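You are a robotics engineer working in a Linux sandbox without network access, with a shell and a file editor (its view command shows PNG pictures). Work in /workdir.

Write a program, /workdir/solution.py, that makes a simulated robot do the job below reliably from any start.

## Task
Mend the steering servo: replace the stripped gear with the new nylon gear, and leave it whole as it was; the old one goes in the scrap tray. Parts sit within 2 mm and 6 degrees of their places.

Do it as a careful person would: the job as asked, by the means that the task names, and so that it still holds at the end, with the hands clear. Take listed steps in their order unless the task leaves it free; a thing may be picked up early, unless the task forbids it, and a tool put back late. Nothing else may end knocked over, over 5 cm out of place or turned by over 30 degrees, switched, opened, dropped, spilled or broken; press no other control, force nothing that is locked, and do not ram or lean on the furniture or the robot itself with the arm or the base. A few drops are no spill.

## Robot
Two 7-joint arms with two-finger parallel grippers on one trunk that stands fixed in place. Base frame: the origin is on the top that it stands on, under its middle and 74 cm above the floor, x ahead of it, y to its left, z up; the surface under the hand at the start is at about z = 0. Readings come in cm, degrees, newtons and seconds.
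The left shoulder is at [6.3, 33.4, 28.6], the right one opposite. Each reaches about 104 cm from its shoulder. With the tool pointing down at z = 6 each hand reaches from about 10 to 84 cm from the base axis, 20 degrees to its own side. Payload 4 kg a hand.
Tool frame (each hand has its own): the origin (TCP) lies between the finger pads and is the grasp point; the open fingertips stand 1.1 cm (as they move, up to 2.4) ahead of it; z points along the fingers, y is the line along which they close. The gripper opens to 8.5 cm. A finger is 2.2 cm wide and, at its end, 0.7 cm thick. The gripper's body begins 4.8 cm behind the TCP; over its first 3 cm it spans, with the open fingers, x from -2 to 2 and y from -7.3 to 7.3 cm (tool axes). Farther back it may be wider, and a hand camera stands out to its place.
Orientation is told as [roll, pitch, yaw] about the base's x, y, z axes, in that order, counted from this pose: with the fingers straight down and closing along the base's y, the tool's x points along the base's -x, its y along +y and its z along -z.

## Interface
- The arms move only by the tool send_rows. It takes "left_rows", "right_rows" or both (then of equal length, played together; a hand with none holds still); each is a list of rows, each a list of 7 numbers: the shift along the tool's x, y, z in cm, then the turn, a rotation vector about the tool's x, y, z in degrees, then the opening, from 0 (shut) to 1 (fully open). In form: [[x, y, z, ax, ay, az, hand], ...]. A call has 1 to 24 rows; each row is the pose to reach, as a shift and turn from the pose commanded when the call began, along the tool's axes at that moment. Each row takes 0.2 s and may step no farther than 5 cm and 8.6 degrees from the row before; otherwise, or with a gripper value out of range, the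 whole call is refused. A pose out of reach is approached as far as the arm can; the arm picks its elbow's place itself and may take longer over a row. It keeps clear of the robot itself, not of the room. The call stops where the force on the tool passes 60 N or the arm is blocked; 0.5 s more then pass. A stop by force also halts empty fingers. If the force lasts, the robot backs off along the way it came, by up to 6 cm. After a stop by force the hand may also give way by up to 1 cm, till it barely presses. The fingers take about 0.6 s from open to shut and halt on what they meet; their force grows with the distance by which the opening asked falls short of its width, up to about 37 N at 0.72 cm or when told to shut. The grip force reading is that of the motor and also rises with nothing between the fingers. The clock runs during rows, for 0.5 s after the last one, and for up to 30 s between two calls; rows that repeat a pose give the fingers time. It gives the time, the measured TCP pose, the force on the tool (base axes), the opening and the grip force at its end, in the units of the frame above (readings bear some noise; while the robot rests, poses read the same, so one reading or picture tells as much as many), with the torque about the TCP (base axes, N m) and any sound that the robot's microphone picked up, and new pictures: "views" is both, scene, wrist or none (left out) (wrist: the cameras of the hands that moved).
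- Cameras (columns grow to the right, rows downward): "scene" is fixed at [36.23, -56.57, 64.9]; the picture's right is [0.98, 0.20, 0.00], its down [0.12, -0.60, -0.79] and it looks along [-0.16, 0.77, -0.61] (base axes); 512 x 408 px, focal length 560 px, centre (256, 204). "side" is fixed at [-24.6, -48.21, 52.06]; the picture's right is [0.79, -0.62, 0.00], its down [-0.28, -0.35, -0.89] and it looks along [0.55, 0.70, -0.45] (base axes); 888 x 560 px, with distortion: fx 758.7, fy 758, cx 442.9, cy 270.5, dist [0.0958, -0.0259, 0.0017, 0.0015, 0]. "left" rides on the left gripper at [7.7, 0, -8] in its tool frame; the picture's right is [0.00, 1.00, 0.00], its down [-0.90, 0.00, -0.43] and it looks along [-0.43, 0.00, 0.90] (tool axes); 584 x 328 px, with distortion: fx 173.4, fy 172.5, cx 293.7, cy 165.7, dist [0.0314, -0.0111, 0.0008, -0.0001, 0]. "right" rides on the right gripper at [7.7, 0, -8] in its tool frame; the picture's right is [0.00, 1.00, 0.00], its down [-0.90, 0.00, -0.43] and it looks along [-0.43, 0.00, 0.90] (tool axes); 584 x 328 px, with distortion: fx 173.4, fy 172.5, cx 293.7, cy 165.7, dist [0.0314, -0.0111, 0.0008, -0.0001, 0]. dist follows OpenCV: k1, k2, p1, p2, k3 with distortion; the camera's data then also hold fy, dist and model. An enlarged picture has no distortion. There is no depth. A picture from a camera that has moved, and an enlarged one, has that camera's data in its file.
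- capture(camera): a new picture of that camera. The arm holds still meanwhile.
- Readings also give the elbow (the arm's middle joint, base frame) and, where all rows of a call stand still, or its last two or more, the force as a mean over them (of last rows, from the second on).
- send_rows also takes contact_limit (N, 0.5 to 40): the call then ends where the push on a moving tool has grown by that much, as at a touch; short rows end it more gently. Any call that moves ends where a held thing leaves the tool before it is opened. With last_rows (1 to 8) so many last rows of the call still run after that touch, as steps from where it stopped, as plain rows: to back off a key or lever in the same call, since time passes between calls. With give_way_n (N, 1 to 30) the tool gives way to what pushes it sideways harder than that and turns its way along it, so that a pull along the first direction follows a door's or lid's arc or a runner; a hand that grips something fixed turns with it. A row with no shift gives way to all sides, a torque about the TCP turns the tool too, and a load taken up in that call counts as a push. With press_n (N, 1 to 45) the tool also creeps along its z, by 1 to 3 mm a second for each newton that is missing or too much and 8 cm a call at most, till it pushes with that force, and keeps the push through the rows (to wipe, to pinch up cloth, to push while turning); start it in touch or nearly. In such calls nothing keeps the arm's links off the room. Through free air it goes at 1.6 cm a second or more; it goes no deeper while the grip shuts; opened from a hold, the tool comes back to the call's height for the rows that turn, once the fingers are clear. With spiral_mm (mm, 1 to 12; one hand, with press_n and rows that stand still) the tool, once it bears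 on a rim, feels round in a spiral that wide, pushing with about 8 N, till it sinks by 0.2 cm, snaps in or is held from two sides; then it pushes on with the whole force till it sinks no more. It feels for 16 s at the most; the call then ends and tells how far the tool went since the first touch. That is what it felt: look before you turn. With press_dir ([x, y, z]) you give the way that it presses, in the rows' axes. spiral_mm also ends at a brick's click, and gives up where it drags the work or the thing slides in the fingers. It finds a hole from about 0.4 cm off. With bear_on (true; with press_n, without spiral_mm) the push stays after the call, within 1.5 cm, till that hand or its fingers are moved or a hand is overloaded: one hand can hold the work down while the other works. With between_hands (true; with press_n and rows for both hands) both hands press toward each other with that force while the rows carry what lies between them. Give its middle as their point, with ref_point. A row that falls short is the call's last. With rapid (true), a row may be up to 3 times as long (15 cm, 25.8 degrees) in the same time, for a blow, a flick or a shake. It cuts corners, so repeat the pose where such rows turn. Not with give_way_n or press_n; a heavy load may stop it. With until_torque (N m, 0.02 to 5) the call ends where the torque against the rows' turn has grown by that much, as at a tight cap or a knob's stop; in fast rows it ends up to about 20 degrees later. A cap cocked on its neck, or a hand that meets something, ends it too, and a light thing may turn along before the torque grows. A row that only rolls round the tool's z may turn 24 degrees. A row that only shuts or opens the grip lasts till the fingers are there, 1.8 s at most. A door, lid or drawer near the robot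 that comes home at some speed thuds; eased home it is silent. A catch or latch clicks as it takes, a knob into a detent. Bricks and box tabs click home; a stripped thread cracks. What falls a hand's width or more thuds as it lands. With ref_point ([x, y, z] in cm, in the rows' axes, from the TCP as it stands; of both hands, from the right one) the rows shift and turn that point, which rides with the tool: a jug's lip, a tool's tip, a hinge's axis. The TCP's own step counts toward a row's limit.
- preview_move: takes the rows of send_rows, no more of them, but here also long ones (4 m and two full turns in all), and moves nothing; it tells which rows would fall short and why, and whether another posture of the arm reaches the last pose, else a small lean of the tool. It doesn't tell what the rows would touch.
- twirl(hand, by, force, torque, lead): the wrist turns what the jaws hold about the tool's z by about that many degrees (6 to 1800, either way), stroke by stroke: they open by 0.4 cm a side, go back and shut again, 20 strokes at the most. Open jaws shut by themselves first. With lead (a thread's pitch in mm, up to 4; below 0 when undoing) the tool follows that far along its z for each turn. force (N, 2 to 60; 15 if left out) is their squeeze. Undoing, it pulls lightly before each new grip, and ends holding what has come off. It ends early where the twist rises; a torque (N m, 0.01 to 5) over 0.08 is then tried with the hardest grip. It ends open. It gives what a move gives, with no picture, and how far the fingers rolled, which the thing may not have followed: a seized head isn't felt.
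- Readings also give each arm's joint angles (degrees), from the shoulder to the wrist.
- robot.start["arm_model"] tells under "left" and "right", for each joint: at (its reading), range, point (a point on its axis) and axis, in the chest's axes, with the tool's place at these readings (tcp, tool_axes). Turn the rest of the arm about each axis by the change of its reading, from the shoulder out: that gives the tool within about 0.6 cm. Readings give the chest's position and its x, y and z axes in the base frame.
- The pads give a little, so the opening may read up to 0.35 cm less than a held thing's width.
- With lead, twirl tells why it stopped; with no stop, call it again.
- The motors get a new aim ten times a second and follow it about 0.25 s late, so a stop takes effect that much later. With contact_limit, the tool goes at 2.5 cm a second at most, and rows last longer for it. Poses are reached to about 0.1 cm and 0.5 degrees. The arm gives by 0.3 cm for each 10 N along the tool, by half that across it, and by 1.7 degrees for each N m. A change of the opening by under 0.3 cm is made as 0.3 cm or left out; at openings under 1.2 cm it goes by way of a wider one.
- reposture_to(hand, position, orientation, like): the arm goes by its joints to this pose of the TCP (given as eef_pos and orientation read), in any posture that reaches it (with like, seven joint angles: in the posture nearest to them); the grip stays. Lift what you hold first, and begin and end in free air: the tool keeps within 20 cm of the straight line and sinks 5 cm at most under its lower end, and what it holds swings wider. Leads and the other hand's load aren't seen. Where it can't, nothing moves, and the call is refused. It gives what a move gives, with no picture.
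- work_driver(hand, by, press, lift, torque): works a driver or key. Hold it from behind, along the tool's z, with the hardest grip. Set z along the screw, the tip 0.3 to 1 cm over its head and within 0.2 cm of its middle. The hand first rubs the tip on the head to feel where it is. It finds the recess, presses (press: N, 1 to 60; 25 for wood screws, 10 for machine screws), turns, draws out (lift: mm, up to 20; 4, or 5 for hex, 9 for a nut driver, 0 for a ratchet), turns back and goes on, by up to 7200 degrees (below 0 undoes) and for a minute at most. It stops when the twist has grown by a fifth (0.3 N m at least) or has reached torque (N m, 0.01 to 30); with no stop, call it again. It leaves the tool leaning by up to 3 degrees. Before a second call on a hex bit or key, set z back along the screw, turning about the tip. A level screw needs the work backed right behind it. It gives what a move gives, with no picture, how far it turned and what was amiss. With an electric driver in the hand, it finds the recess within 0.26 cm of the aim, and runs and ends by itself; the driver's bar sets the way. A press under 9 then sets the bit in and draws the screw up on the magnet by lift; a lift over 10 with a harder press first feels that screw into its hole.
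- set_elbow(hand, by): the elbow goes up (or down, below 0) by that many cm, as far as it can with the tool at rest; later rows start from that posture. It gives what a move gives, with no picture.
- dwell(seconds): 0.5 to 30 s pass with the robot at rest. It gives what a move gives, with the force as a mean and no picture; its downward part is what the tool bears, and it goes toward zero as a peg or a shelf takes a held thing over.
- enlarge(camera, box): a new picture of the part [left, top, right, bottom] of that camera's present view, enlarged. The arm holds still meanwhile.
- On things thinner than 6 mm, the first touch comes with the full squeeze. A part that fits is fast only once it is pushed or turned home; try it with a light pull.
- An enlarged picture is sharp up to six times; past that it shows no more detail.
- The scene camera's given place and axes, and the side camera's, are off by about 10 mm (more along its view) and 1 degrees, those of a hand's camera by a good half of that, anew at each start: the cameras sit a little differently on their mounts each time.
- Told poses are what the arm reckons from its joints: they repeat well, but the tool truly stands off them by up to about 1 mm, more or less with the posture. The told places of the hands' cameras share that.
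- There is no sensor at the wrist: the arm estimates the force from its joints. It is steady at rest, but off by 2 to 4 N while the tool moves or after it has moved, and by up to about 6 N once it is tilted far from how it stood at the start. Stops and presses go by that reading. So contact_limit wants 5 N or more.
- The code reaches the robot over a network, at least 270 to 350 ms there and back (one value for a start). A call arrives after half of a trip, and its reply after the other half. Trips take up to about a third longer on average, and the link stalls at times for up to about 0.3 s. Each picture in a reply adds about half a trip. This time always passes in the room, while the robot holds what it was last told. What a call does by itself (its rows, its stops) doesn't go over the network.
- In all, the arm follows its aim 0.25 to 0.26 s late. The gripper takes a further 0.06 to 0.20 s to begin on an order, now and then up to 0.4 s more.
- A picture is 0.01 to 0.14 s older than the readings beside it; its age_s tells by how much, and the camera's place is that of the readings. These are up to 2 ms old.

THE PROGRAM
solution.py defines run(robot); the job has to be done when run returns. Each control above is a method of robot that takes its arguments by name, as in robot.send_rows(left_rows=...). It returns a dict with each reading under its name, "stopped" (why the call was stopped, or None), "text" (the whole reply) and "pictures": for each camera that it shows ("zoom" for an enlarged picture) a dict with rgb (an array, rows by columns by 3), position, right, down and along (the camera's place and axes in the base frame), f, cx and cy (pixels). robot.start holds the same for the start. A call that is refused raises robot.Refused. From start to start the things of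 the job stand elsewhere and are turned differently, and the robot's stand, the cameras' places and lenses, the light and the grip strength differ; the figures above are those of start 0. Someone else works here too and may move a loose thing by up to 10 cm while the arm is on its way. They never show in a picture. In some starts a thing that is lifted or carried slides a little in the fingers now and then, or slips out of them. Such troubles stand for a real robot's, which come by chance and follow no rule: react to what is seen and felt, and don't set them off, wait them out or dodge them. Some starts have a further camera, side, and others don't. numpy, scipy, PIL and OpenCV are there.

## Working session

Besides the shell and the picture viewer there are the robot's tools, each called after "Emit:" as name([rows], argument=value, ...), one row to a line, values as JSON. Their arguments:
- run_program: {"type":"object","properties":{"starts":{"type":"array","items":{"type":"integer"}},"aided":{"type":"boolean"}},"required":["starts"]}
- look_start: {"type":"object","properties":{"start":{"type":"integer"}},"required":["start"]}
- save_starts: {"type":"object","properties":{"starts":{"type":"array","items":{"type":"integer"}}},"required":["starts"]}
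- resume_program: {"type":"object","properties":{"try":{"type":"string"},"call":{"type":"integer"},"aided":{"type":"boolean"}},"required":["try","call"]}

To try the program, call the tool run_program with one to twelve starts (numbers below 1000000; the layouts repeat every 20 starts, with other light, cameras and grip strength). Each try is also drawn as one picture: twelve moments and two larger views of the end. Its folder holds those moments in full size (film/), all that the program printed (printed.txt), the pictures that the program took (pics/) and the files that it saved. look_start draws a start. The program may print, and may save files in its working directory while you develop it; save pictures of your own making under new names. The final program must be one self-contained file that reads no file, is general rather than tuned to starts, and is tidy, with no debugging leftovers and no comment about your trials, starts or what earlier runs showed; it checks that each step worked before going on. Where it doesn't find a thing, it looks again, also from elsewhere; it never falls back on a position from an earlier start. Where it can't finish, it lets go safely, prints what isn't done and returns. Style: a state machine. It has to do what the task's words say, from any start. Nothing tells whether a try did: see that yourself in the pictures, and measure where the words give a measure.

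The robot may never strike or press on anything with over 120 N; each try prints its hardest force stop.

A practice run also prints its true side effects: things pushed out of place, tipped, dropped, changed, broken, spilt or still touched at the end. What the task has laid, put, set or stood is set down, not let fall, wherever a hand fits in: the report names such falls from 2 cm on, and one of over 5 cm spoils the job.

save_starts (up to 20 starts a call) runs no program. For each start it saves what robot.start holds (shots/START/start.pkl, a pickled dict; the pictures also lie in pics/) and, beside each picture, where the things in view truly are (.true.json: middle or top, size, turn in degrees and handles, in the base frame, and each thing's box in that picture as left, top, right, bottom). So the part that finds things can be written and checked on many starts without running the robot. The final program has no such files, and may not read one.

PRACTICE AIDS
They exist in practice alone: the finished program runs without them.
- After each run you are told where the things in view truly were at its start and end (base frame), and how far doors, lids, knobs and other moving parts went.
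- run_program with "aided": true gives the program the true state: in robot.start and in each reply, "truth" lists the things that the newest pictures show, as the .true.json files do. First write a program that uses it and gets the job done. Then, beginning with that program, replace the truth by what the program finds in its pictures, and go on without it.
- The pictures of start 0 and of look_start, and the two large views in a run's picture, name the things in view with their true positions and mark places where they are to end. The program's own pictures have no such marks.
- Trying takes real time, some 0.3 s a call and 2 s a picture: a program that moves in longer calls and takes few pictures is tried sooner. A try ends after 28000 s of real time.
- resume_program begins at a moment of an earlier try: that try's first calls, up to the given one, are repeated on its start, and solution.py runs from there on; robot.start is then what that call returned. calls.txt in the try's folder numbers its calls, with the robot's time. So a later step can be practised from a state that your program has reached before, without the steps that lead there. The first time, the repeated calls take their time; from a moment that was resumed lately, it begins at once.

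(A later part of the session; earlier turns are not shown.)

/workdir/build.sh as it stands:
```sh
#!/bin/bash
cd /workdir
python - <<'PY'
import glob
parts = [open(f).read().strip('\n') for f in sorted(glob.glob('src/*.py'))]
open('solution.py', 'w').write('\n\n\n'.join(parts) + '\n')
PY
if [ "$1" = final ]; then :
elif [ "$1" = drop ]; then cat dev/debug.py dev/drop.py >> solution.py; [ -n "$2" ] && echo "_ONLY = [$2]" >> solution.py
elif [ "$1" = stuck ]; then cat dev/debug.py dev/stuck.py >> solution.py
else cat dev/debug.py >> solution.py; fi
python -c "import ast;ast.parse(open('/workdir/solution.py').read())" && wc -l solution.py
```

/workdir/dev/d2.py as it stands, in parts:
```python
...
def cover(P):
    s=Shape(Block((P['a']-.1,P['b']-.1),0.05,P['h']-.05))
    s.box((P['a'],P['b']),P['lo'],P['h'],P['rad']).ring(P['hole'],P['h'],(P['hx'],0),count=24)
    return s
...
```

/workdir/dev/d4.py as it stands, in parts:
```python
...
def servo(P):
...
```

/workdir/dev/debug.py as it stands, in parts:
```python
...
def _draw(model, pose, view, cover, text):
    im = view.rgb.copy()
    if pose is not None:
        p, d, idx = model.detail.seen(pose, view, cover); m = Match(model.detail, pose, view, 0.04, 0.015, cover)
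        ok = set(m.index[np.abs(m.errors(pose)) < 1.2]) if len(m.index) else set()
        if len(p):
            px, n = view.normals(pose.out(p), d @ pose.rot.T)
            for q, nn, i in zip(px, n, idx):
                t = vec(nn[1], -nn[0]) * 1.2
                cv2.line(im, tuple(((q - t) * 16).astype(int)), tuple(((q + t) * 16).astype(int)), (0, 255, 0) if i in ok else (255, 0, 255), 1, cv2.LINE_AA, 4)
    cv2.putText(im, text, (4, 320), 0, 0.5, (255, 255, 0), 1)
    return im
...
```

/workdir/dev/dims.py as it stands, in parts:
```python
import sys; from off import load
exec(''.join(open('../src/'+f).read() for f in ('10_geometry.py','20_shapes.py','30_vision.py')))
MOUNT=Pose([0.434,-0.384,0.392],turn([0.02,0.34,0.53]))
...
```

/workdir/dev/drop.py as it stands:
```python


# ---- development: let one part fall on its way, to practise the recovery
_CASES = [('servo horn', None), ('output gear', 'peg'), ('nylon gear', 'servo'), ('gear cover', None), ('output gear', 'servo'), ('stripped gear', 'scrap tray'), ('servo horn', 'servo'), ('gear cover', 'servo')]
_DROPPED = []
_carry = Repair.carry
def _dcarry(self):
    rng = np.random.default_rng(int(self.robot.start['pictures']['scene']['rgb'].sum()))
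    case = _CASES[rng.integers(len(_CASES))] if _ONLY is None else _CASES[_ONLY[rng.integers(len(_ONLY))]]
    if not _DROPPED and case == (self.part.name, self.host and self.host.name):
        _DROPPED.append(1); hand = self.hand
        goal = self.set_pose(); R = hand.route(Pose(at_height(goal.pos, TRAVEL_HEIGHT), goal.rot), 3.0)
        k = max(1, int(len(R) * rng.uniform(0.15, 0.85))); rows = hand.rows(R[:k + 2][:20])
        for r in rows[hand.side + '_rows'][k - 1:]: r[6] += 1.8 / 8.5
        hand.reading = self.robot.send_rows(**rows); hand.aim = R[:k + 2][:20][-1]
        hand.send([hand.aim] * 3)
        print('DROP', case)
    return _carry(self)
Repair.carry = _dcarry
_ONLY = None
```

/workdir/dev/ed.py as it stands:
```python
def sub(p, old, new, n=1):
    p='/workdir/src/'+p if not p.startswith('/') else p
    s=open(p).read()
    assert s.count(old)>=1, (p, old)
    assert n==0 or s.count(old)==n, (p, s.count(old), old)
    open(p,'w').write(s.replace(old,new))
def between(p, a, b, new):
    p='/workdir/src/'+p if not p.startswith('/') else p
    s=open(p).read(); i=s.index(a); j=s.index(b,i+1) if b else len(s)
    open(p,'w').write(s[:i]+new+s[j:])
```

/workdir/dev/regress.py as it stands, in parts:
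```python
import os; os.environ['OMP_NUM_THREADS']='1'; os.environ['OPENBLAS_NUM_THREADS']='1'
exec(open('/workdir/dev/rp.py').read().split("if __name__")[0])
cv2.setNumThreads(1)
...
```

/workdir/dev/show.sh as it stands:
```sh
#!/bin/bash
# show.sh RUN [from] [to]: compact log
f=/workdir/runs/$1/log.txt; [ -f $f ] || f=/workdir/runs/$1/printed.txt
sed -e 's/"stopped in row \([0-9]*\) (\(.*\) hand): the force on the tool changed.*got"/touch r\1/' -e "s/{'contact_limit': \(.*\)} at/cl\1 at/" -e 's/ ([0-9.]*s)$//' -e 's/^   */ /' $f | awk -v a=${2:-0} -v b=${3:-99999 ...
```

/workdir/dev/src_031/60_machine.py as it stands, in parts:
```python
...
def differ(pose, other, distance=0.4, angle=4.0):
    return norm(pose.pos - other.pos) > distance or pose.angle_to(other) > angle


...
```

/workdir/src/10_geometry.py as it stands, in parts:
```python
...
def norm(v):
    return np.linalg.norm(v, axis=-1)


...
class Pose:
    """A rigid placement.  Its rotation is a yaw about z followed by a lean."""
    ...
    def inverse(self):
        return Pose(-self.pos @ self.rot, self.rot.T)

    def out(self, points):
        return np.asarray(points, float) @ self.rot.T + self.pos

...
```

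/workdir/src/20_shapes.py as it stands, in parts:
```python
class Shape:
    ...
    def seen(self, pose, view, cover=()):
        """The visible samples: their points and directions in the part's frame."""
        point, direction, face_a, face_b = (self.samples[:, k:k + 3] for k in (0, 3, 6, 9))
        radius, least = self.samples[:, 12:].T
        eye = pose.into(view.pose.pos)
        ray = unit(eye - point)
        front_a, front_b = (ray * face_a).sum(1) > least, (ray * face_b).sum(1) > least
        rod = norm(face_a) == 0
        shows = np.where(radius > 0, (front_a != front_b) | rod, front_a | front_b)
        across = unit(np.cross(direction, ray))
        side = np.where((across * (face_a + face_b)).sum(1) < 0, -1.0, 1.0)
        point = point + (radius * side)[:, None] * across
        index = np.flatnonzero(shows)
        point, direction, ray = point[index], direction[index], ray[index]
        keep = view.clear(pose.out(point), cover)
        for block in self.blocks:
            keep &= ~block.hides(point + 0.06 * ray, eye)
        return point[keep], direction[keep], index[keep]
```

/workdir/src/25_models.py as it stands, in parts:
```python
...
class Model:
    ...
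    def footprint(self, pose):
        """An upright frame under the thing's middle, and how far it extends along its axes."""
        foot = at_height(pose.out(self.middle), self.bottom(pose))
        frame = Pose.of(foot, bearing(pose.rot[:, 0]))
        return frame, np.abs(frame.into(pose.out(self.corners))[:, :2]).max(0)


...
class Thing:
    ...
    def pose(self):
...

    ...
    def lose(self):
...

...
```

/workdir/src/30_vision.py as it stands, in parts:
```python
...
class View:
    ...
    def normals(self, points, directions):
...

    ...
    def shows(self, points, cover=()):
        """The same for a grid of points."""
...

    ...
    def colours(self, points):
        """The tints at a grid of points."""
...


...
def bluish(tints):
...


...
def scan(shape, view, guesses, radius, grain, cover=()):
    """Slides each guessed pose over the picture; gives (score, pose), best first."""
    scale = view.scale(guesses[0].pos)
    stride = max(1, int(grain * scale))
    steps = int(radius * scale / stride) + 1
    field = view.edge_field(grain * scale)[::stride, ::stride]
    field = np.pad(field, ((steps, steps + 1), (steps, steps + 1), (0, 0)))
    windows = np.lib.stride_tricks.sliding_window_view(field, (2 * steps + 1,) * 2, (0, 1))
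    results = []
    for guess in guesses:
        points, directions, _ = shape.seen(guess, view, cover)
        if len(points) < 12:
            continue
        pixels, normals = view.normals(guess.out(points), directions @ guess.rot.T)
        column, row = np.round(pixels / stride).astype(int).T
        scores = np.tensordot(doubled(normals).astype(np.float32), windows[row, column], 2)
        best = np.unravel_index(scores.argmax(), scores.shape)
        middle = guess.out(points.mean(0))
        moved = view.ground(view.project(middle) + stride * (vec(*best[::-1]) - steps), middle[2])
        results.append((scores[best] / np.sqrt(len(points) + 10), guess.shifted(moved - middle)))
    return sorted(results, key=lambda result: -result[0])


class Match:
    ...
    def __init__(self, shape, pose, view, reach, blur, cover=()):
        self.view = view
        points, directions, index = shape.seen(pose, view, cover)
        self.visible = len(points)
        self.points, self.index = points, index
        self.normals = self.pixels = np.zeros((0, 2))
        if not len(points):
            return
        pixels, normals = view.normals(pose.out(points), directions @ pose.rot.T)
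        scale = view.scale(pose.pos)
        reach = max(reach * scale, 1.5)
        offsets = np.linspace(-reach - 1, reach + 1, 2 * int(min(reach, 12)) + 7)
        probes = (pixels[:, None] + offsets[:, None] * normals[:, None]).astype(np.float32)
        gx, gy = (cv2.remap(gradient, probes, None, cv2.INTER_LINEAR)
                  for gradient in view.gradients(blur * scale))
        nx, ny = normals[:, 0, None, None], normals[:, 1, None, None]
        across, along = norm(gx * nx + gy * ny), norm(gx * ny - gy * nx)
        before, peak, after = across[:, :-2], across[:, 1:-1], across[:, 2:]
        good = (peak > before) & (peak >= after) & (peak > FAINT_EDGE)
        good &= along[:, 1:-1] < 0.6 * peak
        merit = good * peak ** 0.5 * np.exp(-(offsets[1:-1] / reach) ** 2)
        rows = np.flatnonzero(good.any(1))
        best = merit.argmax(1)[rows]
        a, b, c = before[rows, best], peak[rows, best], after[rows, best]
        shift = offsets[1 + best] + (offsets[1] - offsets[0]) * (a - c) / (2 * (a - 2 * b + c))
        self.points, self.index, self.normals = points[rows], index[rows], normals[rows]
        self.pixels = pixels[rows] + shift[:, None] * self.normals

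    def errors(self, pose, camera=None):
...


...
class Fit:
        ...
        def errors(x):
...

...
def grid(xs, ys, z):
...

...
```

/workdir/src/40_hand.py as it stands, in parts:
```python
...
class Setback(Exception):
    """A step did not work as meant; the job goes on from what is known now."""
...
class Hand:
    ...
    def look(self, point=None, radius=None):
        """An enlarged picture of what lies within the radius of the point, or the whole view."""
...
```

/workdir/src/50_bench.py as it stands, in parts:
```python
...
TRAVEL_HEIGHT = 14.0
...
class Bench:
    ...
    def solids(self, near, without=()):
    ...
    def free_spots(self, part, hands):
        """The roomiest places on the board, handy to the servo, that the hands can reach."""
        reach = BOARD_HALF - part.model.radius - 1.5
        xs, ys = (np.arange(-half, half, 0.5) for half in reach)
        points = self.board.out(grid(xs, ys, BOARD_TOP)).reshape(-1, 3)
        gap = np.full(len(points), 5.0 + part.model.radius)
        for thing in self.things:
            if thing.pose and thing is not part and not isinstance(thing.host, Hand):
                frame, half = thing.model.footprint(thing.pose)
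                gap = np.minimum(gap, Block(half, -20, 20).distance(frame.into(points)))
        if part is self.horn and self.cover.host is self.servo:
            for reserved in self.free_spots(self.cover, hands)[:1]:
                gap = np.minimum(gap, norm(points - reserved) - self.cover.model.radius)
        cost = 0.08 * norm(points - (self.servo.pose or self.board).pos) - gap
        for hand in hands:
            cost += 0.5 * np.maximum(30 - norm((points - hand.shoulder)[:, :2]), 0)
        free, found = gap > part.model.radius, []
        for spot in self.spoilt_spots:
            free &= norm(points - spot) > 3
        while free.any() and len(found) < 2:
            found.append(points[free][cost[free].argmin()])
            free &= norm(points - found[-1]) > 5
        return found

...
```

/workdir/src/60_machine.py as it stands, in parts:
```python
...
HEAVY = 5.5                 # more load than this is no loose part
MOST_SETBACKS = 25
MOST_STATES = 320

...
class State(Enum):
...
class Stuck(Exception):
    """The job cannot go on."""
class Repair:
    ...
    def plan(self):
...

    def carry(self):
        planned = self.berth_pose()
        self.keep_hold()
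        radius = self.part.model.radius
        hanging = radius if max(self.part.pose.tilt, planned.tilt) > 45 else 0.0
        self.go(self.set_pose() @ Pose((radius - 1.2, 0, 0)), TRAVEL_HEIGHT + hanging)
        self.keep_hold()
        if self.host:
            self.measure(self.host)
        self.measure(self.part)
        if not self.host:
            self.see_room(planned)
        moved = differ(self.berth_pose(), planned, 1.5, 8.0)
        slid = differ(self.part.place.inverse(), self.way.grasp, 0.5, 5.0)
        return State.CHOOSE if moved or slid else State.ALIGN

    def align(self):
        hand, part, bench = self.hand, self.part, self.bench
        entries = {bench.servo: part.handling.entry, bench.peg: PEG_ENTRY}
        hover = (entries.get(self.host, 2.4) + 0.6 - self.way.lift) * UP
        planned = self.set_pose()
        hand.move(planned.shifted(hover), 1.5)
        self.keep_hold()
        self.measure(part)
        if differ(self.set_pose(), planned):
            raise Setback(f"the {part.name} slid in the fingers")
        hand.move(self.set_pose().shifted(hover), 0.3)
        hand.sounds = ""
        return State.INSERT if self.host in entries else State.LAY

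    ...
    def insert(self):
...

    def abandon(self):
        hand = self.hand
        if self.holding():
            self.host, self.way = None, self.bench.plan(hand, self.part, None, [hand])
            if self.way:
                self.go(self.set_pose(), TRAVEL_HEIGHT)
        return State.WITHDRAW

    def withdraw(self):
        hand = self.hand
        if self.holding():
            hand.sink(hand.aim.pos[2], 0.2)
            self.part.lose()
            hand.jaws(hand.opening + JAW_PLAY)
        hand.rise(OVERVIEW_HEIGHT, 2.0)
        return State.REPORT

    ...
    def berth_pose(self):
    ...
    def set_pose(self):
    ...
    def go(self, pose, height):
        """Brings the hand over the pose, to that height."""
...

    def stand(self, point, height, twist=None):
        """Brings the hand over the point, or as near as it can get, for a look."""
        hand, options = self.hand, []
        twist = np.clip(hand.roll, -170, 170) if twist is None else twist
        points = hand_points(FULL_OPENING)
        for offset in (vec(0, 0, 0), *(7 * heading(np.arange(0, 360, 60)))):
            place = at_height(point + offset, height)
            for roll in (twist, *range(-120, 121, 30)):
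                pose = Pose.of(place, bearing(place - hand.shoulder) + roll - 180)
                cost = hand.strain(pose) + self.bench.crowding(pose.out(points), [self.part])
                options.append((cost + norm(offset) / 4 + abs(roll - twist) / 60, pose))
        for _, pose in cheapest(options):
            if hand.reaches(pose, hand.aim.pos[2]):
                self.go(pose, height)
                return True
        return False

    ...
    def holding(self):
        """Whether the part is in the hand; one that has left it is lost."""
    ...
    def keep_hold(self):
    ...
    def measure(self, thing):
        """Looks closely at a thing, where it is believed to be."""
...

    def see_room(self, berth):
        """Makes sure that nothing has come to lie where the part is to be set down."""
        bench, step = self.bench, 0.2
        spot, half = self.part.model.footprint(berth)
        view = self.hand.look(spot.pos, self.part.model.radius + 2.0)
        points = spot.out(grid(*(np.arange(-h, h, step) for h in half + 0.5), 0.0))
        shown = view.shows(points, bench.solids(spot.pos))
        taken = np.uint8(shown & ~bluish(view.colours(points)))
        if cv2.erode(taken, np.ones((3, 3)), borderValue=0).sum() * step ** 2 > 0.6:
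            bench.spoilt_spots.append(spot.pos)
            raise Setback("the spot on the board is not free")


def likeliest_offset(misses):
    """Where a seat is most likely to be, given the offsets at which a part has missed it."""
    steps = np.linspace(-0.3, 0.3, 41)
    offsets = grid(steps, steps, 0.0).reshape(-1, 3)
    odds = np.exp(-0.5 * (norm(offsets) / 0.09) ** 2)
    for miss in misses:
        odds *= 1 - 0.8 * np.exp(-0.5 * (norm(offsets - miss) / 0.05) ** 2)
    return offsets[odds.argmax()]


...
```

```bash
cd /workdir && cat > /tmp/e.py <<'EOF'
import sys; sys.path.insert(0,'/workdir/dev')
from ed import *
sub('20_shapes.py','''        index = np.flatnonzero(shows)
        point, direction, ray = point[index], direction[index], ray[index]
''','''        point, direction, ray = point[shows], direction[shows], ray[shows]
''')
sub('20_shapes.py','return point[keep], direction[keep], index[keep]','return point[keep], direction[keep]')
sub('30_vision.py','points, directions, _ = shape.seen','points, directions = shape.seen')
sub('30_vision.py','points, directions, index = shape.seen','points, directions = shape.seen')
sub('30_vision.py','''        self.visible = len(points)
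        self.points, self.index = points, index
''','''        self.points, self.visible = points, len(points)
''')
sub('30_vision.py','self.points, self.index, self.normals = points[rows], index[rows], normals[rows]','self.points, self.normals = points[rows], normals[rows]')
for f in ('/workdir/dev/debug.py','/workdir/dev/rp.py'):
    sub(f,'p, d, idx = model.detail.seen(pose, view, cover);','p, d = model.detail.seen(pose, view, cover); idx = list(map(tuple, p));')
    sub(f,'ok = set(m.index[np.abs(m.errors(pose)) < 1.2]) if len(m.index) else set()','ok = set(map(tuple, m.points[np.abs(m.errors(pose)) < 1.2])) if len(m.points) else set()')
EOF
python /tmp/e.py
cat > dev/stuck.py <<'EOF'


# ---- development: give up with a part in the hand
_align = Repair.align
def _salign(self):
    if self.part.name == ('gear cover' if 'side' in self.robot.start['pictures'] else 'output gear'):
        if self.part.name == 'gear cover': self.bench.servo.lose()
        raise Stuck('made to give up')
    return _align(self)
Repair.align = _salign
EOF
python dev/regress.py 031_start14 2>&1 | tail -30; ./build.sh stuck
```

```text
('gear cover', False) 37 was 0.86 now 0.86 min 0.79 dd50 0.000 dd95 0.000
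('gear cover', True) 30 was 0.83 now 0.83 min 0.72 dd50 0.000 dd95 0.000
('nylon gear', False) 24 was 0.87 now 0.87 min 0.71 dd50 0.000 dd95 0.000
('nylon gear', True) 19 was 0.79 now 0.79 min 0.73 dd50 0.000 dd95 0.000
('output gear', False) 47 was 0.75 now 0.78 min 0.56 dd50 0.000 dd95 0.609
('output gear', True) 38 was 0.74 now 0.74 min 0.59 dd50 0.000 dd95 0.000
('servo', False) 182 was 0.74 now 0.74 min 0.54 dd50 0.000 dd95 0.000
('servo horn', False) 37 was 0.91 now 0.91 min 0.86 dd50 0.000 dd95 0.000
('servo horn', True) 31 was 0.87 now 0.87 min 0.82 dd50 0.000 dd95 0.000
('stripped gear', False) 25 was 0.65 now 0.65 min 0.56 dd50 0.000 dd95 0.000
('stripped gear', True) 14 was 0.70 now 0.70 min 0.64 dd50 0.000 dd95 0.000
031_start147/L034 output gear  47 0.44 -> 0.58 dd 0.61 da 179.8 [29.13  4.43  2.79] yaw 132.9 tilt 114.7
031_start147/L054 output gear  1 0.61 -> 0.75 dd 0.61 da 179.5 [29.14  4.38  2.72] yaw 132.8 tilt 114.4
031_start147/L055 output gear  1 0.61 -> 0.83 dd 0.68 da 179.6 [29.11  4.36  2.72] yaw 132.3 tilt 114.7
031_start147/L056 output gear  1 0.56 -> 0.69 dd 0.58 da 179.5 [29.13  4.4   2.72] yaw 132.8 tilt 114.4
031_start147/L057 output gear  1 0.61 -> 0.80 dd 0.61 da 179.4 [29.12  4.42  2.75] yaw 132.7 tilt 114.4
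031_start147/L058 output gear  1 0.47 -> 0.63 dd 0.59 da 179.7 [29.15  4.41  2.79] yaw 133.0 tilt 114.4
031_start147/L059 output gear  1 0.51 -> 0.75 dd 0.61 da 179.6 [29.12  4.4   2.75] yaw 132.3 tilt 114.5
031_start147/L060 output gear  1 0.41 -> 0.55 dd 0.11 da 174.0 [29.08  4.37  2.87] yaw -12.7 tilt 114.3
2035 solution.py
```

Emit:
run_program(starts=[0,1,2,4])

```text
start 0: the program ran to its end; ended at 148 s after 102 calls; force stops 0; side effects: none; picture: runs/032_start0/film.png
truly, at the start (base frame, cm): steering servo middle [27.2, 9.8, 4.2], turned -100.0 degrees; nylon gear middle [23.6, -11.6, 1.9], turned -4.0 degrees; gear cover middle [27.3, 10.0, 6.5], turned -100.0 degrees; blue servo horn middle [26.9, 8.1, 8.5], turned -100.0 degrees; scrap tray top [14.4, -2.9, 1.1], turned -15.0 degrees; leaflet middle [50.9, 12.0, 13.3], turned -94.0 degrees; teal club t-shirt middle [28.2, 60.2, 4.3], its own corners (two of the hem, then the upper outer ends) [[27.5, 72.7, 0.9], [29.8, 58.2, 0.2], [17.6, 69.9, 0.3], [34.4, 68.4, 0.1]], the middle of its top edge [25.3, 47.2, 1.1], 13% lying open; repair board middle [25.9, 6.4, 1.4], turned -86.0 degrees
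truly, at the end (base frame, cm): steering servo middle [27.1, 9.7, 4.2], turned -100.0 degrees; brass gear middle [27.4, 11.3, 6.0], turned -100.0 degrees; nylon gear middle [23.6, -11.6, 1.9], turned -4.0 degrees; output gear middle [26.8, 8.0, 7.1], turned -99.0 degrees; gear cover middle [18.9, 6.6, 2.4], turned -61.0 degrees; blue servo horn middle [31.8, -2.3, 1.8], turned -111.0 degrees; stripped gear middle [27.1, 9.7, 6.3], turned -100.0 degrees; scrap tray top [13.9, -3.3, 1.1], turned -9.0 degrees; repair board middle [25.9, 6.4, 1.4], turned -86.0 degrees; scrap tray middle [13.8, -3.3, 2.0], turned -9.0 degrees; leaflet middle [50.9, 12.0, 13.3], turned -94.0 degrees; teal club t-shirt middle [28.2, 60.2, 4.3], its own corners (two of the hem, then the upper outer ends) [[27.5, 72.7, 0.9], [29.8, 58.2, 0.2], [17.6, 69.9, 0.3], [34.4, 68.4, 0.1]], the middle of its top edge [25.3, 47.2, 1.1], 13% lying open
ALIGN: made to give up
Not done: the stripped gear is not in the scrap tray; the nylon gear is not in the servo; the gear cover is not in the servo; the servo horn is not in the servo

start 1: the program ran to its end; ended at 148 s after 100 calls; force stops 0; side effects: none; picture: runs/032_start1/film.png
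truly, at the start (base frame, cm): steering servo middle [35.2, 24.0, 4.2], turned -164.0 degrees; nylon gear middle [20.5, 1.9, 1.9], turned 172.0 degrees; gear cover middle [35.4, 24.0, 6.5], turned -164.0 degrees; blue servo horn middle [33.6, 23.5, 8.5], turned -164.0 degrees; scrap tray top [7.1, 8.2, 1.5], turned -55.0 degrees; leaflet middle [44.6, 1.8, 13.3], turned -137.0 degrees; repair board middle [26.2, 16.6, 1.4], turned -132.0 degrees; teal club t-shirt middle [62.4, 51.0, 4.3], its own corners (two of the hem, then the upper outer ends) [[70.8, 60.3, 0.9], [62.2, 48.4, 0.2], [61.9, 65.3, 0.3], [72.7, 52.3, 0.1]], the middle of its top edge [51.2, 43.8, 1.1], 13% lying open; scrap tray middle [7.1, 8.2, 2.4], turned -55.0 degrees
truly, at the end (base frame, cm): steering servo middle [35.2, 23.9, 4.2], turned -164.0 degrees; brass gear middle [36.8, 24.4, 6.0], turned -164.0 degrees; nylon gear middle [20.5, 1.9, 1.9], turned 172.0 degrees; output gear middle [33.6, 23.4, 7.1], turned -164.0 degrees; gear cover middle [27.1, 13.5, 2.4], turned -160.0 degrees; blue servo horn middle [22.9, 23.1, 1.8], turned -161.0 degrees; stripped gear middle [35.2, 23.9, 6.3], turned -164.0 degrees; scrap tray top [7.1, 8.2, 1.5], turned -55.0 degrees; repair board middle [26.2, 16.6, 1.4], turned -132.0 degrees; leaflet middle [44.6, 1.8, 13.3], turned -137.0 degrees; scrap tray middle [7.1, 8.2, 2.4], turned -55.0 degrees
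ALIGN: made to give up
Not done: the stripped gear is not in the scrap tray; the nylon gear is not in the servo; the gear cover is not in the servo; the servo horn is not in the servo

start 2: the program ran to its end; ended at 146 s after 101 calls; force stops 0; side effects: none; picture: runs/032_start2/film.png
truly, at the start (base frame, cm): steering servo middle [39.9, 14.8, 4.2], turned -132.0 degrees; nylon gear middle [30.4, 4.8, 1.9], turned 139.0 degrees; gear cover middle [40.0, 14.9, 6.5], turned -132.0 degrees; blue servo horn middle [38.7, 13.5, 8.5], turned -132.0 degrees; scrap tray top [23.0, -3.4, 1.5], turned -162.0 degrees; leaflet middle [49.5, -11.4, 13.3], turned -137.0 degrees; teal club t-shirt middle [69.5, 43.9, 4.3], its own corners (two of the hem, then the upper outer ends) [[77.9, 53.2, 0.9], [69.2, 41.3, 0.2], [69.0, 58.2, 0.3], [79.7, 45.3, 0.1]], the middle of its top edge [58.3, 36.7, 1.1], 13% lying open; scrap tray middle [23.0, -3.4, 2.4], turned -162.0 degrees; repair board middle [36.0, 10.3, 1.4], turned -129.0 degrees
truly, at the end (base frame, cm): steering servo middle [39.8, 14.8, 4.2], turned -132.0 degrees; brass gear middle [41.0, 16.0, 6.0], turned -132.0 degrees; nylon gear middle [30.4, 4.8, 1.9], turned 139.0 degrees; gear cover middle [36.5, 12.7, 6.0], turned -148.0 degrees; blue servo horn middle [37.4, 2.2, 1.8], turned -140.0 degrees; stripped gear middle [39.8, 14.7, 6.3], turned -134.0 degrees; scrap tray top [23.0, -3.4, 1.5], turned -162.0 degrees; repair board middle [36.0, 10.3, 1.4], turned -129.0 degrees; leaflet middle [49.5, -11.4, 13.3], turned -137.0 degrees; scrap tray middle [23.0, -3.4, 2.4], turned -162.0 degrees
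ALIGN: made to give up
Not done: the stripped gear is not in the scrap tray; the nylon gear is not in the servo; the gear cover is not in the servo; the servo horn is not in the servo

start 4: the program ran to its end; ended at 162 s after 106 calls; force stops 0; side effects: none; picture: runs/032_start4/film.png
truly, at the start (base frame, cm): steering servo middle [21.1, 9.0, 4.2], turned -152.0 degrees; nylon gear middle [11.9, -18.3, 1.9], turned 42.0 degrees; gear cover middle [21.3, 9.1, 6.5], turned -152.0 degrees; blue servo horn middle [19.6, 8.2, 8.5], turned -152.0 degrees; scrap tray top [24.1, -15.0, 1.5], turned -92.0 degrees; leaflet middle [47.7, 6.7, 13.3], turned -87.0 degrees; scrap tray middle [24.1, -15.0, 2.4], turned -92.0 degrees; repair board middle [20.2, 1.2, 1.4], turned -92.0 degrees
truly, at the end (base frame, cm): steering servo middle [21.1, 9.0, 4.2], turned -152.0 degrees; brass gear middle [22.6, 9.7, 6.0], turned -152.0 degrees; nylon gear middle [11.9, -18.3, 1.9], turned 42.0 degrees; output gear middle [19.6, 8.2, 7.1], turned -152.0 degrees; gear cover middle [20.2, 1.4, 2.4], turned -160.0 degrees; blue servo horn middle [16.3, 17.6, 1.8], turned -150.0 degrees; stripped gear middle [21.1, 8.9, 6.3], turned -152.0 degrees; scrap tray top [24.1, -15.0, 1.5], turned -92.0 degrees; repair board middle [20.2, 1.2, 1.4], turned -92.0 degrees; scrap tray middle [24.1, -15.0, 2.4], turned -92.0 degrees; leaflet middle [47.7, 6.7, 13.3], turned -87.0 degrees; teal club t-shirt middle [23.1, 55.2, 4.3], its own corners (two of the hem, then the upper outer ends) [[22.5, 67.7, 0.9], [24.7, 53.2, 0.2], [12.6, 64.9, 0.3], [29.4, 63.4, 0.1]], the middle of its top edge [20.3, 42.2, 1.1], 13% lying open
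ALIGN: made to give up
Not done: the stripped gear is not in the scrap tray; the nylon gear is not in the servo; the gear cover is not in the servo; the servo horn is not in the servo
```

```bash
cd /workdir && cat > /tmp/e.py <<'EOF'
import sys; sys.path.insert(0,'/workdir/dev')
from ed import *
between('60_machine.py','    def carry(self):','    def align(self):','''    def carry(self):
        planned = self.berth_pose()
        self.bring_near()
        if self.host:
            self.measure(self.host)
        self.measure(self.part)
        if not self.host and not self.spot_is_free():
            raise Setback("the spot on the board is not free")
        moved = differ(self.berth_pose(), planned, 1.5, 8.0)
        slid = differ(self.part.place.inverse(), self.way.grasp, 0.5, 5.0)
        return State.CHOOSE if moved or slid else State.ALIGN

''')
between('60_machine.py','    def abandon(self):','    def withdraw(self):','''    def abandon(self):
        hand = self.hand
        for _ in range(MOST_SPOTS if self.holding() else 0):
            self.host, self.way = None, self.bench.plan(hand, self.part, None, [hand])
            if not self.way:
                break
            self.bring_near()
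            if self.spot_is_free():
                self.go(self.set_pose(), hand.aim.pos[2])
                break
        return State.WITHDRAW

''')
sub('60_machine.py','''MOST_SETBACKS = 25
''','''MOST_SPOTS = 4              # tried for a part that has to be set down at the end
MOST_SETBACKS = 25
''')
sub('60_machine.py','''    def stand(self, point, height, twist=None):''','''    def bring_near(self):
        """Carries the part to where the camera sees its place past it."""
        radius = self.part.model.radius
        self.keep_hold()
        hanging = radius if max(self.part.pose.tilt, self.berth_pose().tilt) > 45 else 0.0
        self.go(self.set_pose() @ Pose((radius - 1.2, 0, 0)), TRAVEL_HEIGHT + hanging)
        self.keep_hold()

    def stand(self, point, height, twist=None):''')
between('60_machine.py','    def see_room(self, berth):','def likeliest_offset','''    def spot_is_free(self):
        """Looks whether the board is bare where the part is to be set down."""
        bench, step = self.bench, 0.2
        spot, half = self.part.model.footprint(self.berth_pose())
        view = self.hand.look(spot.pos, self.part.model.radius + 2.0)
        points = spot.out(grid(*(np.arange(-h, h, step) for h in half + 0.5), 0.0))
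        shown = view.shows(points, bench.solids(spot.pos))
        taken = np.uint8(shown & ~bluish(view.colours(points)))
        if cv2.erode(taken, np.ones((3, 3)), borderValue=0).sum() * step ** 2 < 0.6:
            return True
        bench.spoilt_spots.append(spot.pos)
        return False


''')
sub('/workdir/dev/stuck.py',"if 'side' in self.robot.start['pictures'] else","if self.bench.servo.pose.pos[0] > 30 else")
EOF
python /tmp/e.py; ./build.sh stuck
```

```text
2045 solution.py
```

Emit:
run_program(starts=[2,4])

```text
start 2: the program ran to its end; ended at 152 s after 111 calls; force stops 0; side effects: none; picture: runs/033_start2/film.png
truly, at the start (base frame, cm): steering servo middle [39.9, 14.8, 4.2], turned -132.0 degrees; nylon gear middle [30.4, 4.8, 1.9], turned 139.0 degrees; gear cover middle [40.0, 14.9, 6.5], turned -132.0 degrees; blue servo horn middle [38.7, 13.5, 8.5], turned -132.0 degrees; scrap tray top [23.0, -3.4, 1.5], turned -162.0 degrees; leaflet middle [49.5, -11.4, 13.3], turned -137.0 degrees; teal club t-shirt middle [69.5, 43.9, 4.3], its own corners (two of the hem, then the upper outer ends) [[77.9, 53.2, 0.9], [69.2, 41.3, 0.2], [69.0, 58.2, 0.3], [79.7, 45.3, 0.1]], the middle of its top edge [58.3, 36.7, 1.1], 13% lying open; scrap tray middle [23.0, -3.4, 2.4], turned -162.0 degrees; repair board middle [36.0, 10.3, 1.4], turned -129.0 degrees
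truly, at the end (base frame, cm): steering servo middle [39.8, 14.7, 4.2], turned -132.0 degrees; brass gear middle [41.0, 16.0, 6.0], turned -132.0 degrees; nylon gear middle [30.4, 4.8, 1.9], turned 139.0 degrees; output gear middle [38.7, 13.5, 7.1], turned -133.0 degrees; gear cover middle [30.0, 19.8, 2.0], turned -133.0 degrees; blue servo horn middle [37.4, 2.2, 1.8], turned -140.0 degrees; stripped gear middle [39.8, 14.7, 6.3], turned -132.0 degrees; scrap tray top [23.0, -3.4, 1.5], turned -162.0 degrees; repair board middle [36.0, 10.3, 1.4], turned -129.0 degrees; leaflet middle [49.5, -11.4, 13.3], turned -137.0 degrees; scrap tray middle [23.0, -3.4, 2.4], turned -162.0 degrees
ALIGN: made to give up
Not done: the stripped gear is not in the scrap tray; the nylon gear is not in the servo; the gear cover is not in the servo; the servo horn is not in the servo

start 4: the program ran to its end; ended at 209 s after 139 calls; force stops 0; side effects: none; picture: runs/033_start4/film.png
truly, at the start (base frame, cm): steering servo middle [21.1, 9.0, 4.2], turned -152.0 degrees; nylon gear middle [11.9, -18.3, 1.9], turned 42.0 degrees; gear cover middle [21.3, 9.1, 6.5], turned -152.0 degrees; blue servo horn middle [19.6, 8.2, 8.5], turned -152.0 degrees; scrap tray top [24.1, -15.0, 1.5], turned -92.0 degrees; leaflet middle [47.7, 6.7, 13.3], turned -87.0 degrees; scrap tray middle [24.1, -15.0, 2.4], turned -92.0 degrees; repair board middle [20.2, 1.2, 1.4], turned -92.0 degrees
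truly, at the end (base frame, cm): steering servo middle [21.1, 8.9, 4.2], turned -152.0 degrees; brass gear middle [22.6, 9.7, 6.0], turned -152.0 degrees; nylon gear middle [11.9, -18.3, 1.9], turned 42.0 degrees; output gear middle [27.2, 20.3, 2.7], turned -162.0 degrees; gear cover middle [23.5, -2.6, 2.4], turned -160.0 degrees; blue servo horn middle [17.3, 18.1, 1.8], turned -150.0 degrees; stripped gear middle [21.1, 8.9, 6.3], turned -152.0 degrees; scrap tray top [24.1, -15.0, 1.5], turned -92.0 degrees; leaflet middle [47.7, 6.7, 13.3], turned -87.0 degrees; repair board middle [20.2, 1.2, 1.4], turned -92.0 degrees; teal club t-shirt middle [23.1, 55.2, 4.3], its own corners (two of the hem, then the upper outer ends) [[22.5, 67.7, 0.9], [24.7, 53.2, 0.2], [12.6, 64.9, 0.3], [29.4, 63.4, 0.1]], the middle of its top edge [20.3, 42.2, 1.1], 13% lying open; scrap tray middle [24.1, -15.0, 2.4], turned -92.0 degrees
ALIGN: made to give up
Not done: the stripped gear is not in the scrap tray; the nylon gear is not in the servo; the output gear is not in the servo; the gear cover is not in the servo; the servo horn is not in the servo
```

```bash
cd /workdir && dev/show.sh 033_start2 120 | tail -30; ls runs/033_start2/film
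```

```text
 130.1 CARRY right gear cover -> None
 L028 n=1 share 0.88 [46.32 18.66 11.18] yaw -139.6 tilt 0.2
 gear cover in hand: [ 0.03  0.01 -2.82] yaw 0.2 tilt 0.5 [ 0.26 -0.43  0.  ]
ALIGN: made to give up
 131.7 ABANDON right gear cover -> None
 143.6 WITHDRAW right gear cover -> None
 send cl6.0 at [37.11 14.66 11.58] err [-0.01  0.08 11.58] F [-1.6 -0.3  2.2] w 3.48 [touch r15]
 152.1 REPORT right gear cover -> None
Not done: the stripped gear is not in the scrap tray; the nylon gear is not in the servo; the gear cover is not in the servo; the servo horn is not in the servo
00_0s.png
01_12s.png
02_28s.png
03_40s.png
04_52s.png
05_63s.png
06_81s.png
07_93s.png
08_106s.png
09_122s.png
10_144s.png
11_152s.png
```

View /workdir/runs/033_start2/film.png

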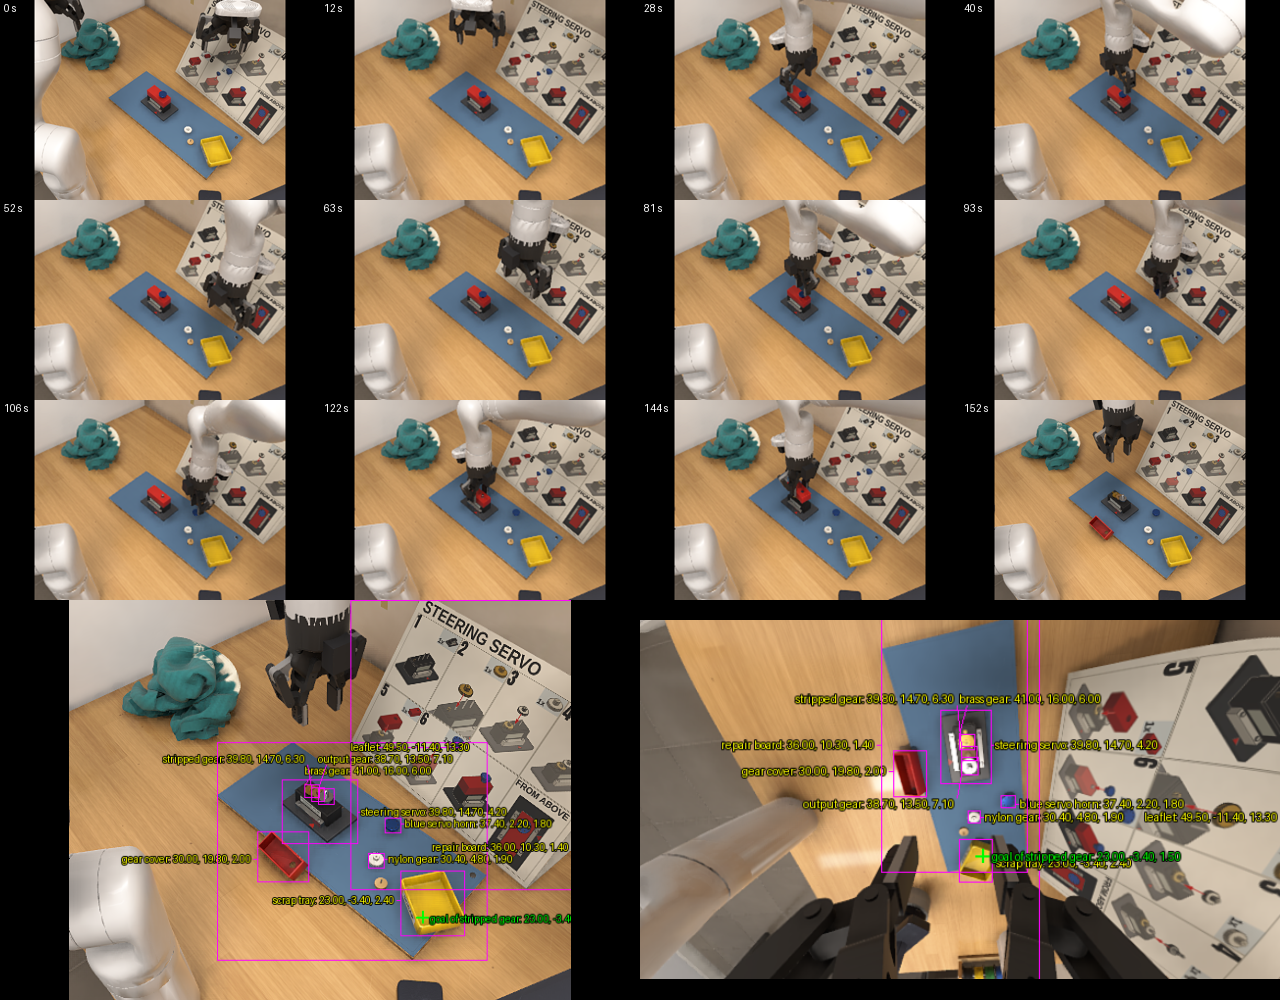

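```bash
cd /workdir && cat > /tmp/e.py <<'EOF'
import sys; sys.path.insert(0,'/workdir/dev')
from ed import *
sub('50_bench.py','''        free, found = gap > part.model.radius, []
        for spot in self.spoilt_spots:
            free &= norm(points - spot) > 3
''','''        free, found = gap > part.model.radius, []
''')
sub('50_bench.py','''        if part is self.horn and self.cover.host is self.servo:
''','''        for spot in self.spoilt_spots:
            gap = np.minimum(gap, norm(points - spot) + part.model.radius - 3)
        if part is self.horn and self.cover.host is self.servo:
''')
sub('60_machine.py','MOST_SPOTS = 4 ','MOST_SPOTS = 8 ')
EOF
python /tmp/e.py; ./build.sh stuck; grep -n -A24 "def free_spots" src/50_bench.py
```

```text
2045 solution.py
233:    def free_spots(self, part, hands):
234-        """The roomiest places on the board, handy to the servo, that the hands can reach."""
235-        reach = BOARD_HALF - part.model.radius - 1.5
236-        xs, ys = (np.arange(-half, half, 0.5) for half in reach)
237-        points = self.board.out(grid(xs, ys, BOARD_TOP)).reshape(-1, 3)
238-        gap = np.full(len(points), 5.0 + part.model.radius)
239-        for thing in self.things:
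240-            if thing.pose and thing is not part and not isinstance(thing.host, Hand):
241-                frame, half = thing.model.footprint(thing.pose)
242-                gap = np.minimum(gap, Block(half, -20, 20).distance(frame.into(points)))
243-        for spot in self.spoilt_spots:
244-            gap = np.minimum(gap, norm(points - spot) + part.model.radius - 3)
245-        if part is self.horn and self.cover.host is self.servo:
246-            for reserved in self.free_spots(self.cover, hands)[:1]:
247-                gap = np.minimum(gap, norm(points - reserved) - self.cover.model.radius)
248-        cost = 0.08 * norm(points - (self.servo.pose or self.board).pos) - gap
249-        for hand in hands:
250-            cost += 0.5 * np.maximum(30 - norm((points - hand.shoulder)[:, :2]), 0)
251-        free, found = gap > part.model.radius, []
252-        while free.any() and len(found) < 2:
253-            found.append(points[free][cost[free].argmin()])
254-            free &= norm(points - found[-1]) > 5
255-        return found
256-
257-    def berths(self, part, host, places, hold):
```

Emit:
run_program(starts=[2])

```text
start 2: the program ran to its end; ended at 160 s after 110 calls; force stops 0; side effects: none; picture: runs/034_start2/film.png
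truly, at the start (base frame, cm): steering servo middle [39.9, 14.8, 4.2], turned -132.0 degrees; nylon gear middle [30.4, 4.8, 1.9], turned 139.0 degrees; gear cover middle [40.0, 14.9, 6.5], turned -132.0 degrees; blue servo horn middle [38.7, 13.5, 8.5], turned -132.0 degrees; scrap tray top [23.0, -3.4, 1.5], turned -162.0 degrees; leaflet middle [49.5, -11.4, 13.3], turned -137.0 degrees; teal club t-shirt middle [69.5, 43.9, 4.3], its own corners (two of the hem, then the upper outer ends) [[77.9, 53.2, 0.9], [69.2, 41.3, 0.2], [69.0, 58.2, 0.3], [79.7, 45.3, 0.1]], the middle of its top edge [58.3, 36.7, 1.1], 13% lying open; scrap tray middle [23.0, -3.4, 2.4], turned -162.0 degrees; repair board middle [36.0, 10.3, 1.4], turned -129.0 degrees
truly, at the end (base frame, cm): steering servo middle [39.8, 14.7, 4.2], turned -132.0 degrees; brass gear middle [41.0, 16.0, 6.0], turned -132.0 degrees; nylon gear middle [30.4, 4.8, 1.9], turned 139.0 degrees; output gear middle [38.7, 13.5, 7.1], turned -132.0 degrees; gear cover middle [42.5, 24.6, 2.9], turned -140.0 degrees; blue servo horn middle [37.4, 2.2, 1.8], turned -140.0 degrees; stripped gear middle [39.8, 14.7, 6.3], turned -132.0 degrees; scrap tray top [23.0, -3.4, 1.5], turned -162.0 degrees; repair board middle [36.0, 10.3, 1.4], turned -129.0 degrees; teal club t-shirt middle [69.5, 43.9, 4.3], its own corners (two of the hem, then the upper outer ends) [[77.9, 53.2, 0.9], [69.2, 41.3, 0.2], [69.0, 58.2, 0.3], [79.7, 45.3, 0.1]], the middle of its top edge [58.3, 36.7, 1.1], 13% lying open; leaflet middle [49.5, -11.4, 13.3], turned -137.0 degrees; scrap tray middle [23.0, -3.4, 2.4], turned -162.0 degrees
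ALIGN: made to give up
WITHDRAW: the right hand did not get where it was sent
Not done: the stripped gear is not in the scrap tray; the nylon gear is not in the servo; the gear cover is not in the servo; the servo horn is not in the servo
```

```bash
cd /workdir && dev/show.sh 034_start2 130 | tail -30; tail -16 runs/034_start2/calls.txt | cut -c1-260
```

```text
 131.2 ABANDON right gear cover -> None
 143.0 WITHDRAW right gear cover -> None
 send cl6.0 at [42.75 24.32  4.94] err [0.1  0.03 4.94] F [-0.3 -0.7  2.1] w 3.48 [touch r8]
 send  at [42.63 24.22 26.37] err [-0.02 -0.07 -1.63] F [ 0.4 -1.2  0.7] w 4.6 ['right hand out of reach, approached as far as the arm can: row 12 (row 12: joint 4 at its end (1 is at the shoulder); short by 1.6 cm and 0
WITHDRAW: the right hand did not get where it was sent
 159.9 REPORT right gear cover -> None
Not done: the stripped gear is not in the scrap tray; the nylon gear is not in the servo; the gear cover is not in the servo; the servo horn is not in the servo
95 132.7 s preview_move
96 134.7 s send_rows
97 135.0 s enlarge
98 135.6 s preview_move
99 137.2 s send_rows
100 138.5 s send_rows
101 138.8 s enlarge
102 139.4 s preview_move
103 141.0 s send_rows
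104 141.4 s enlarge
105 143.0 s send_rows
106 147.8 s send_rows
107 152.7 s send_rows
108 155.2 s send_rows
109 156.4 s send_rows
110 159.9 s send_rows
```

View /workdir/runs/034_start2/film.png

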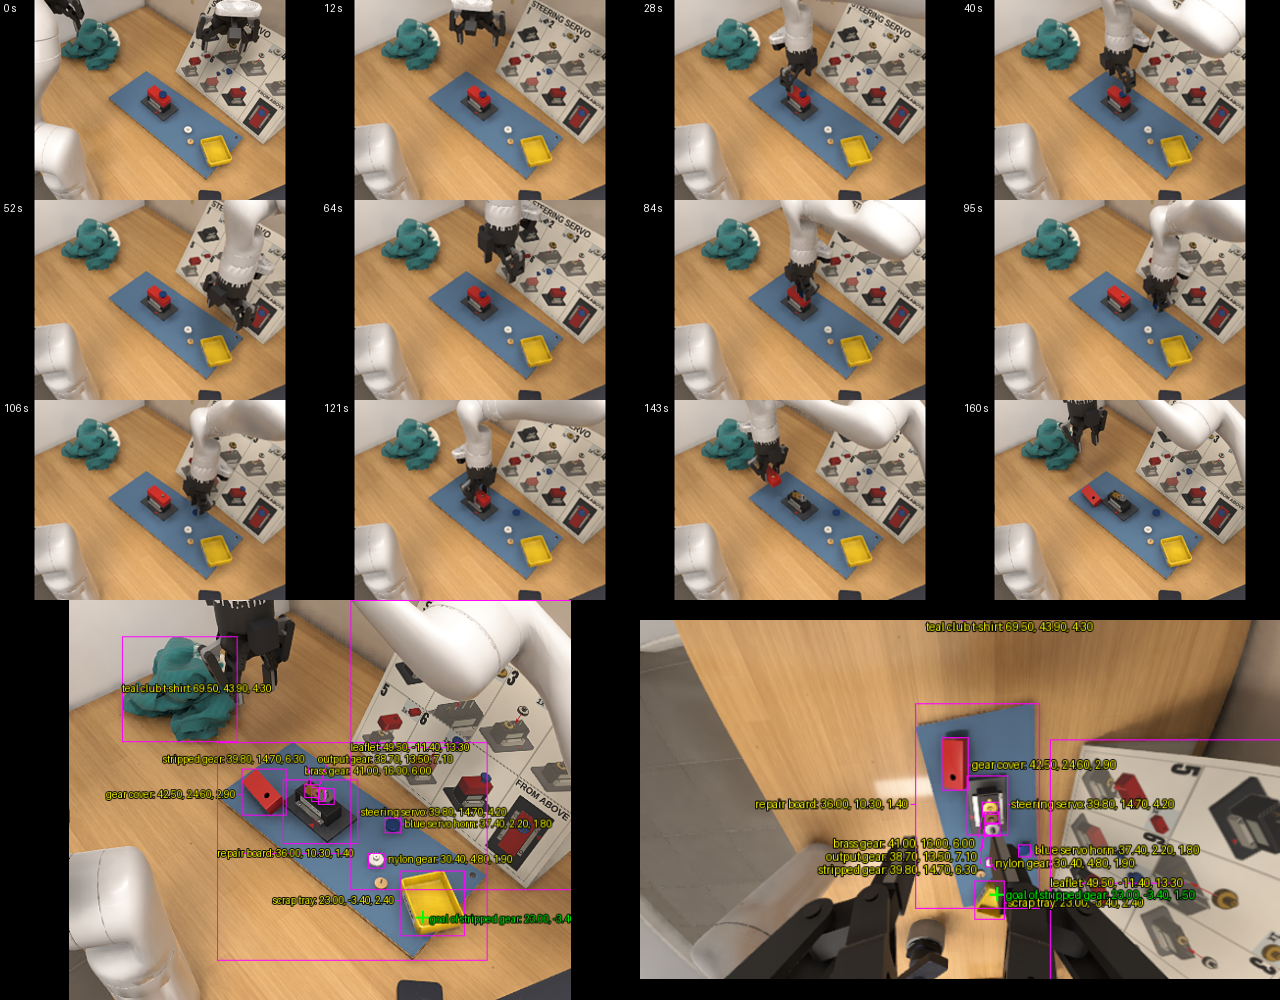

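```bash
cd /workdir && ./build.sh drop
```

```text
2055 solution.py
```

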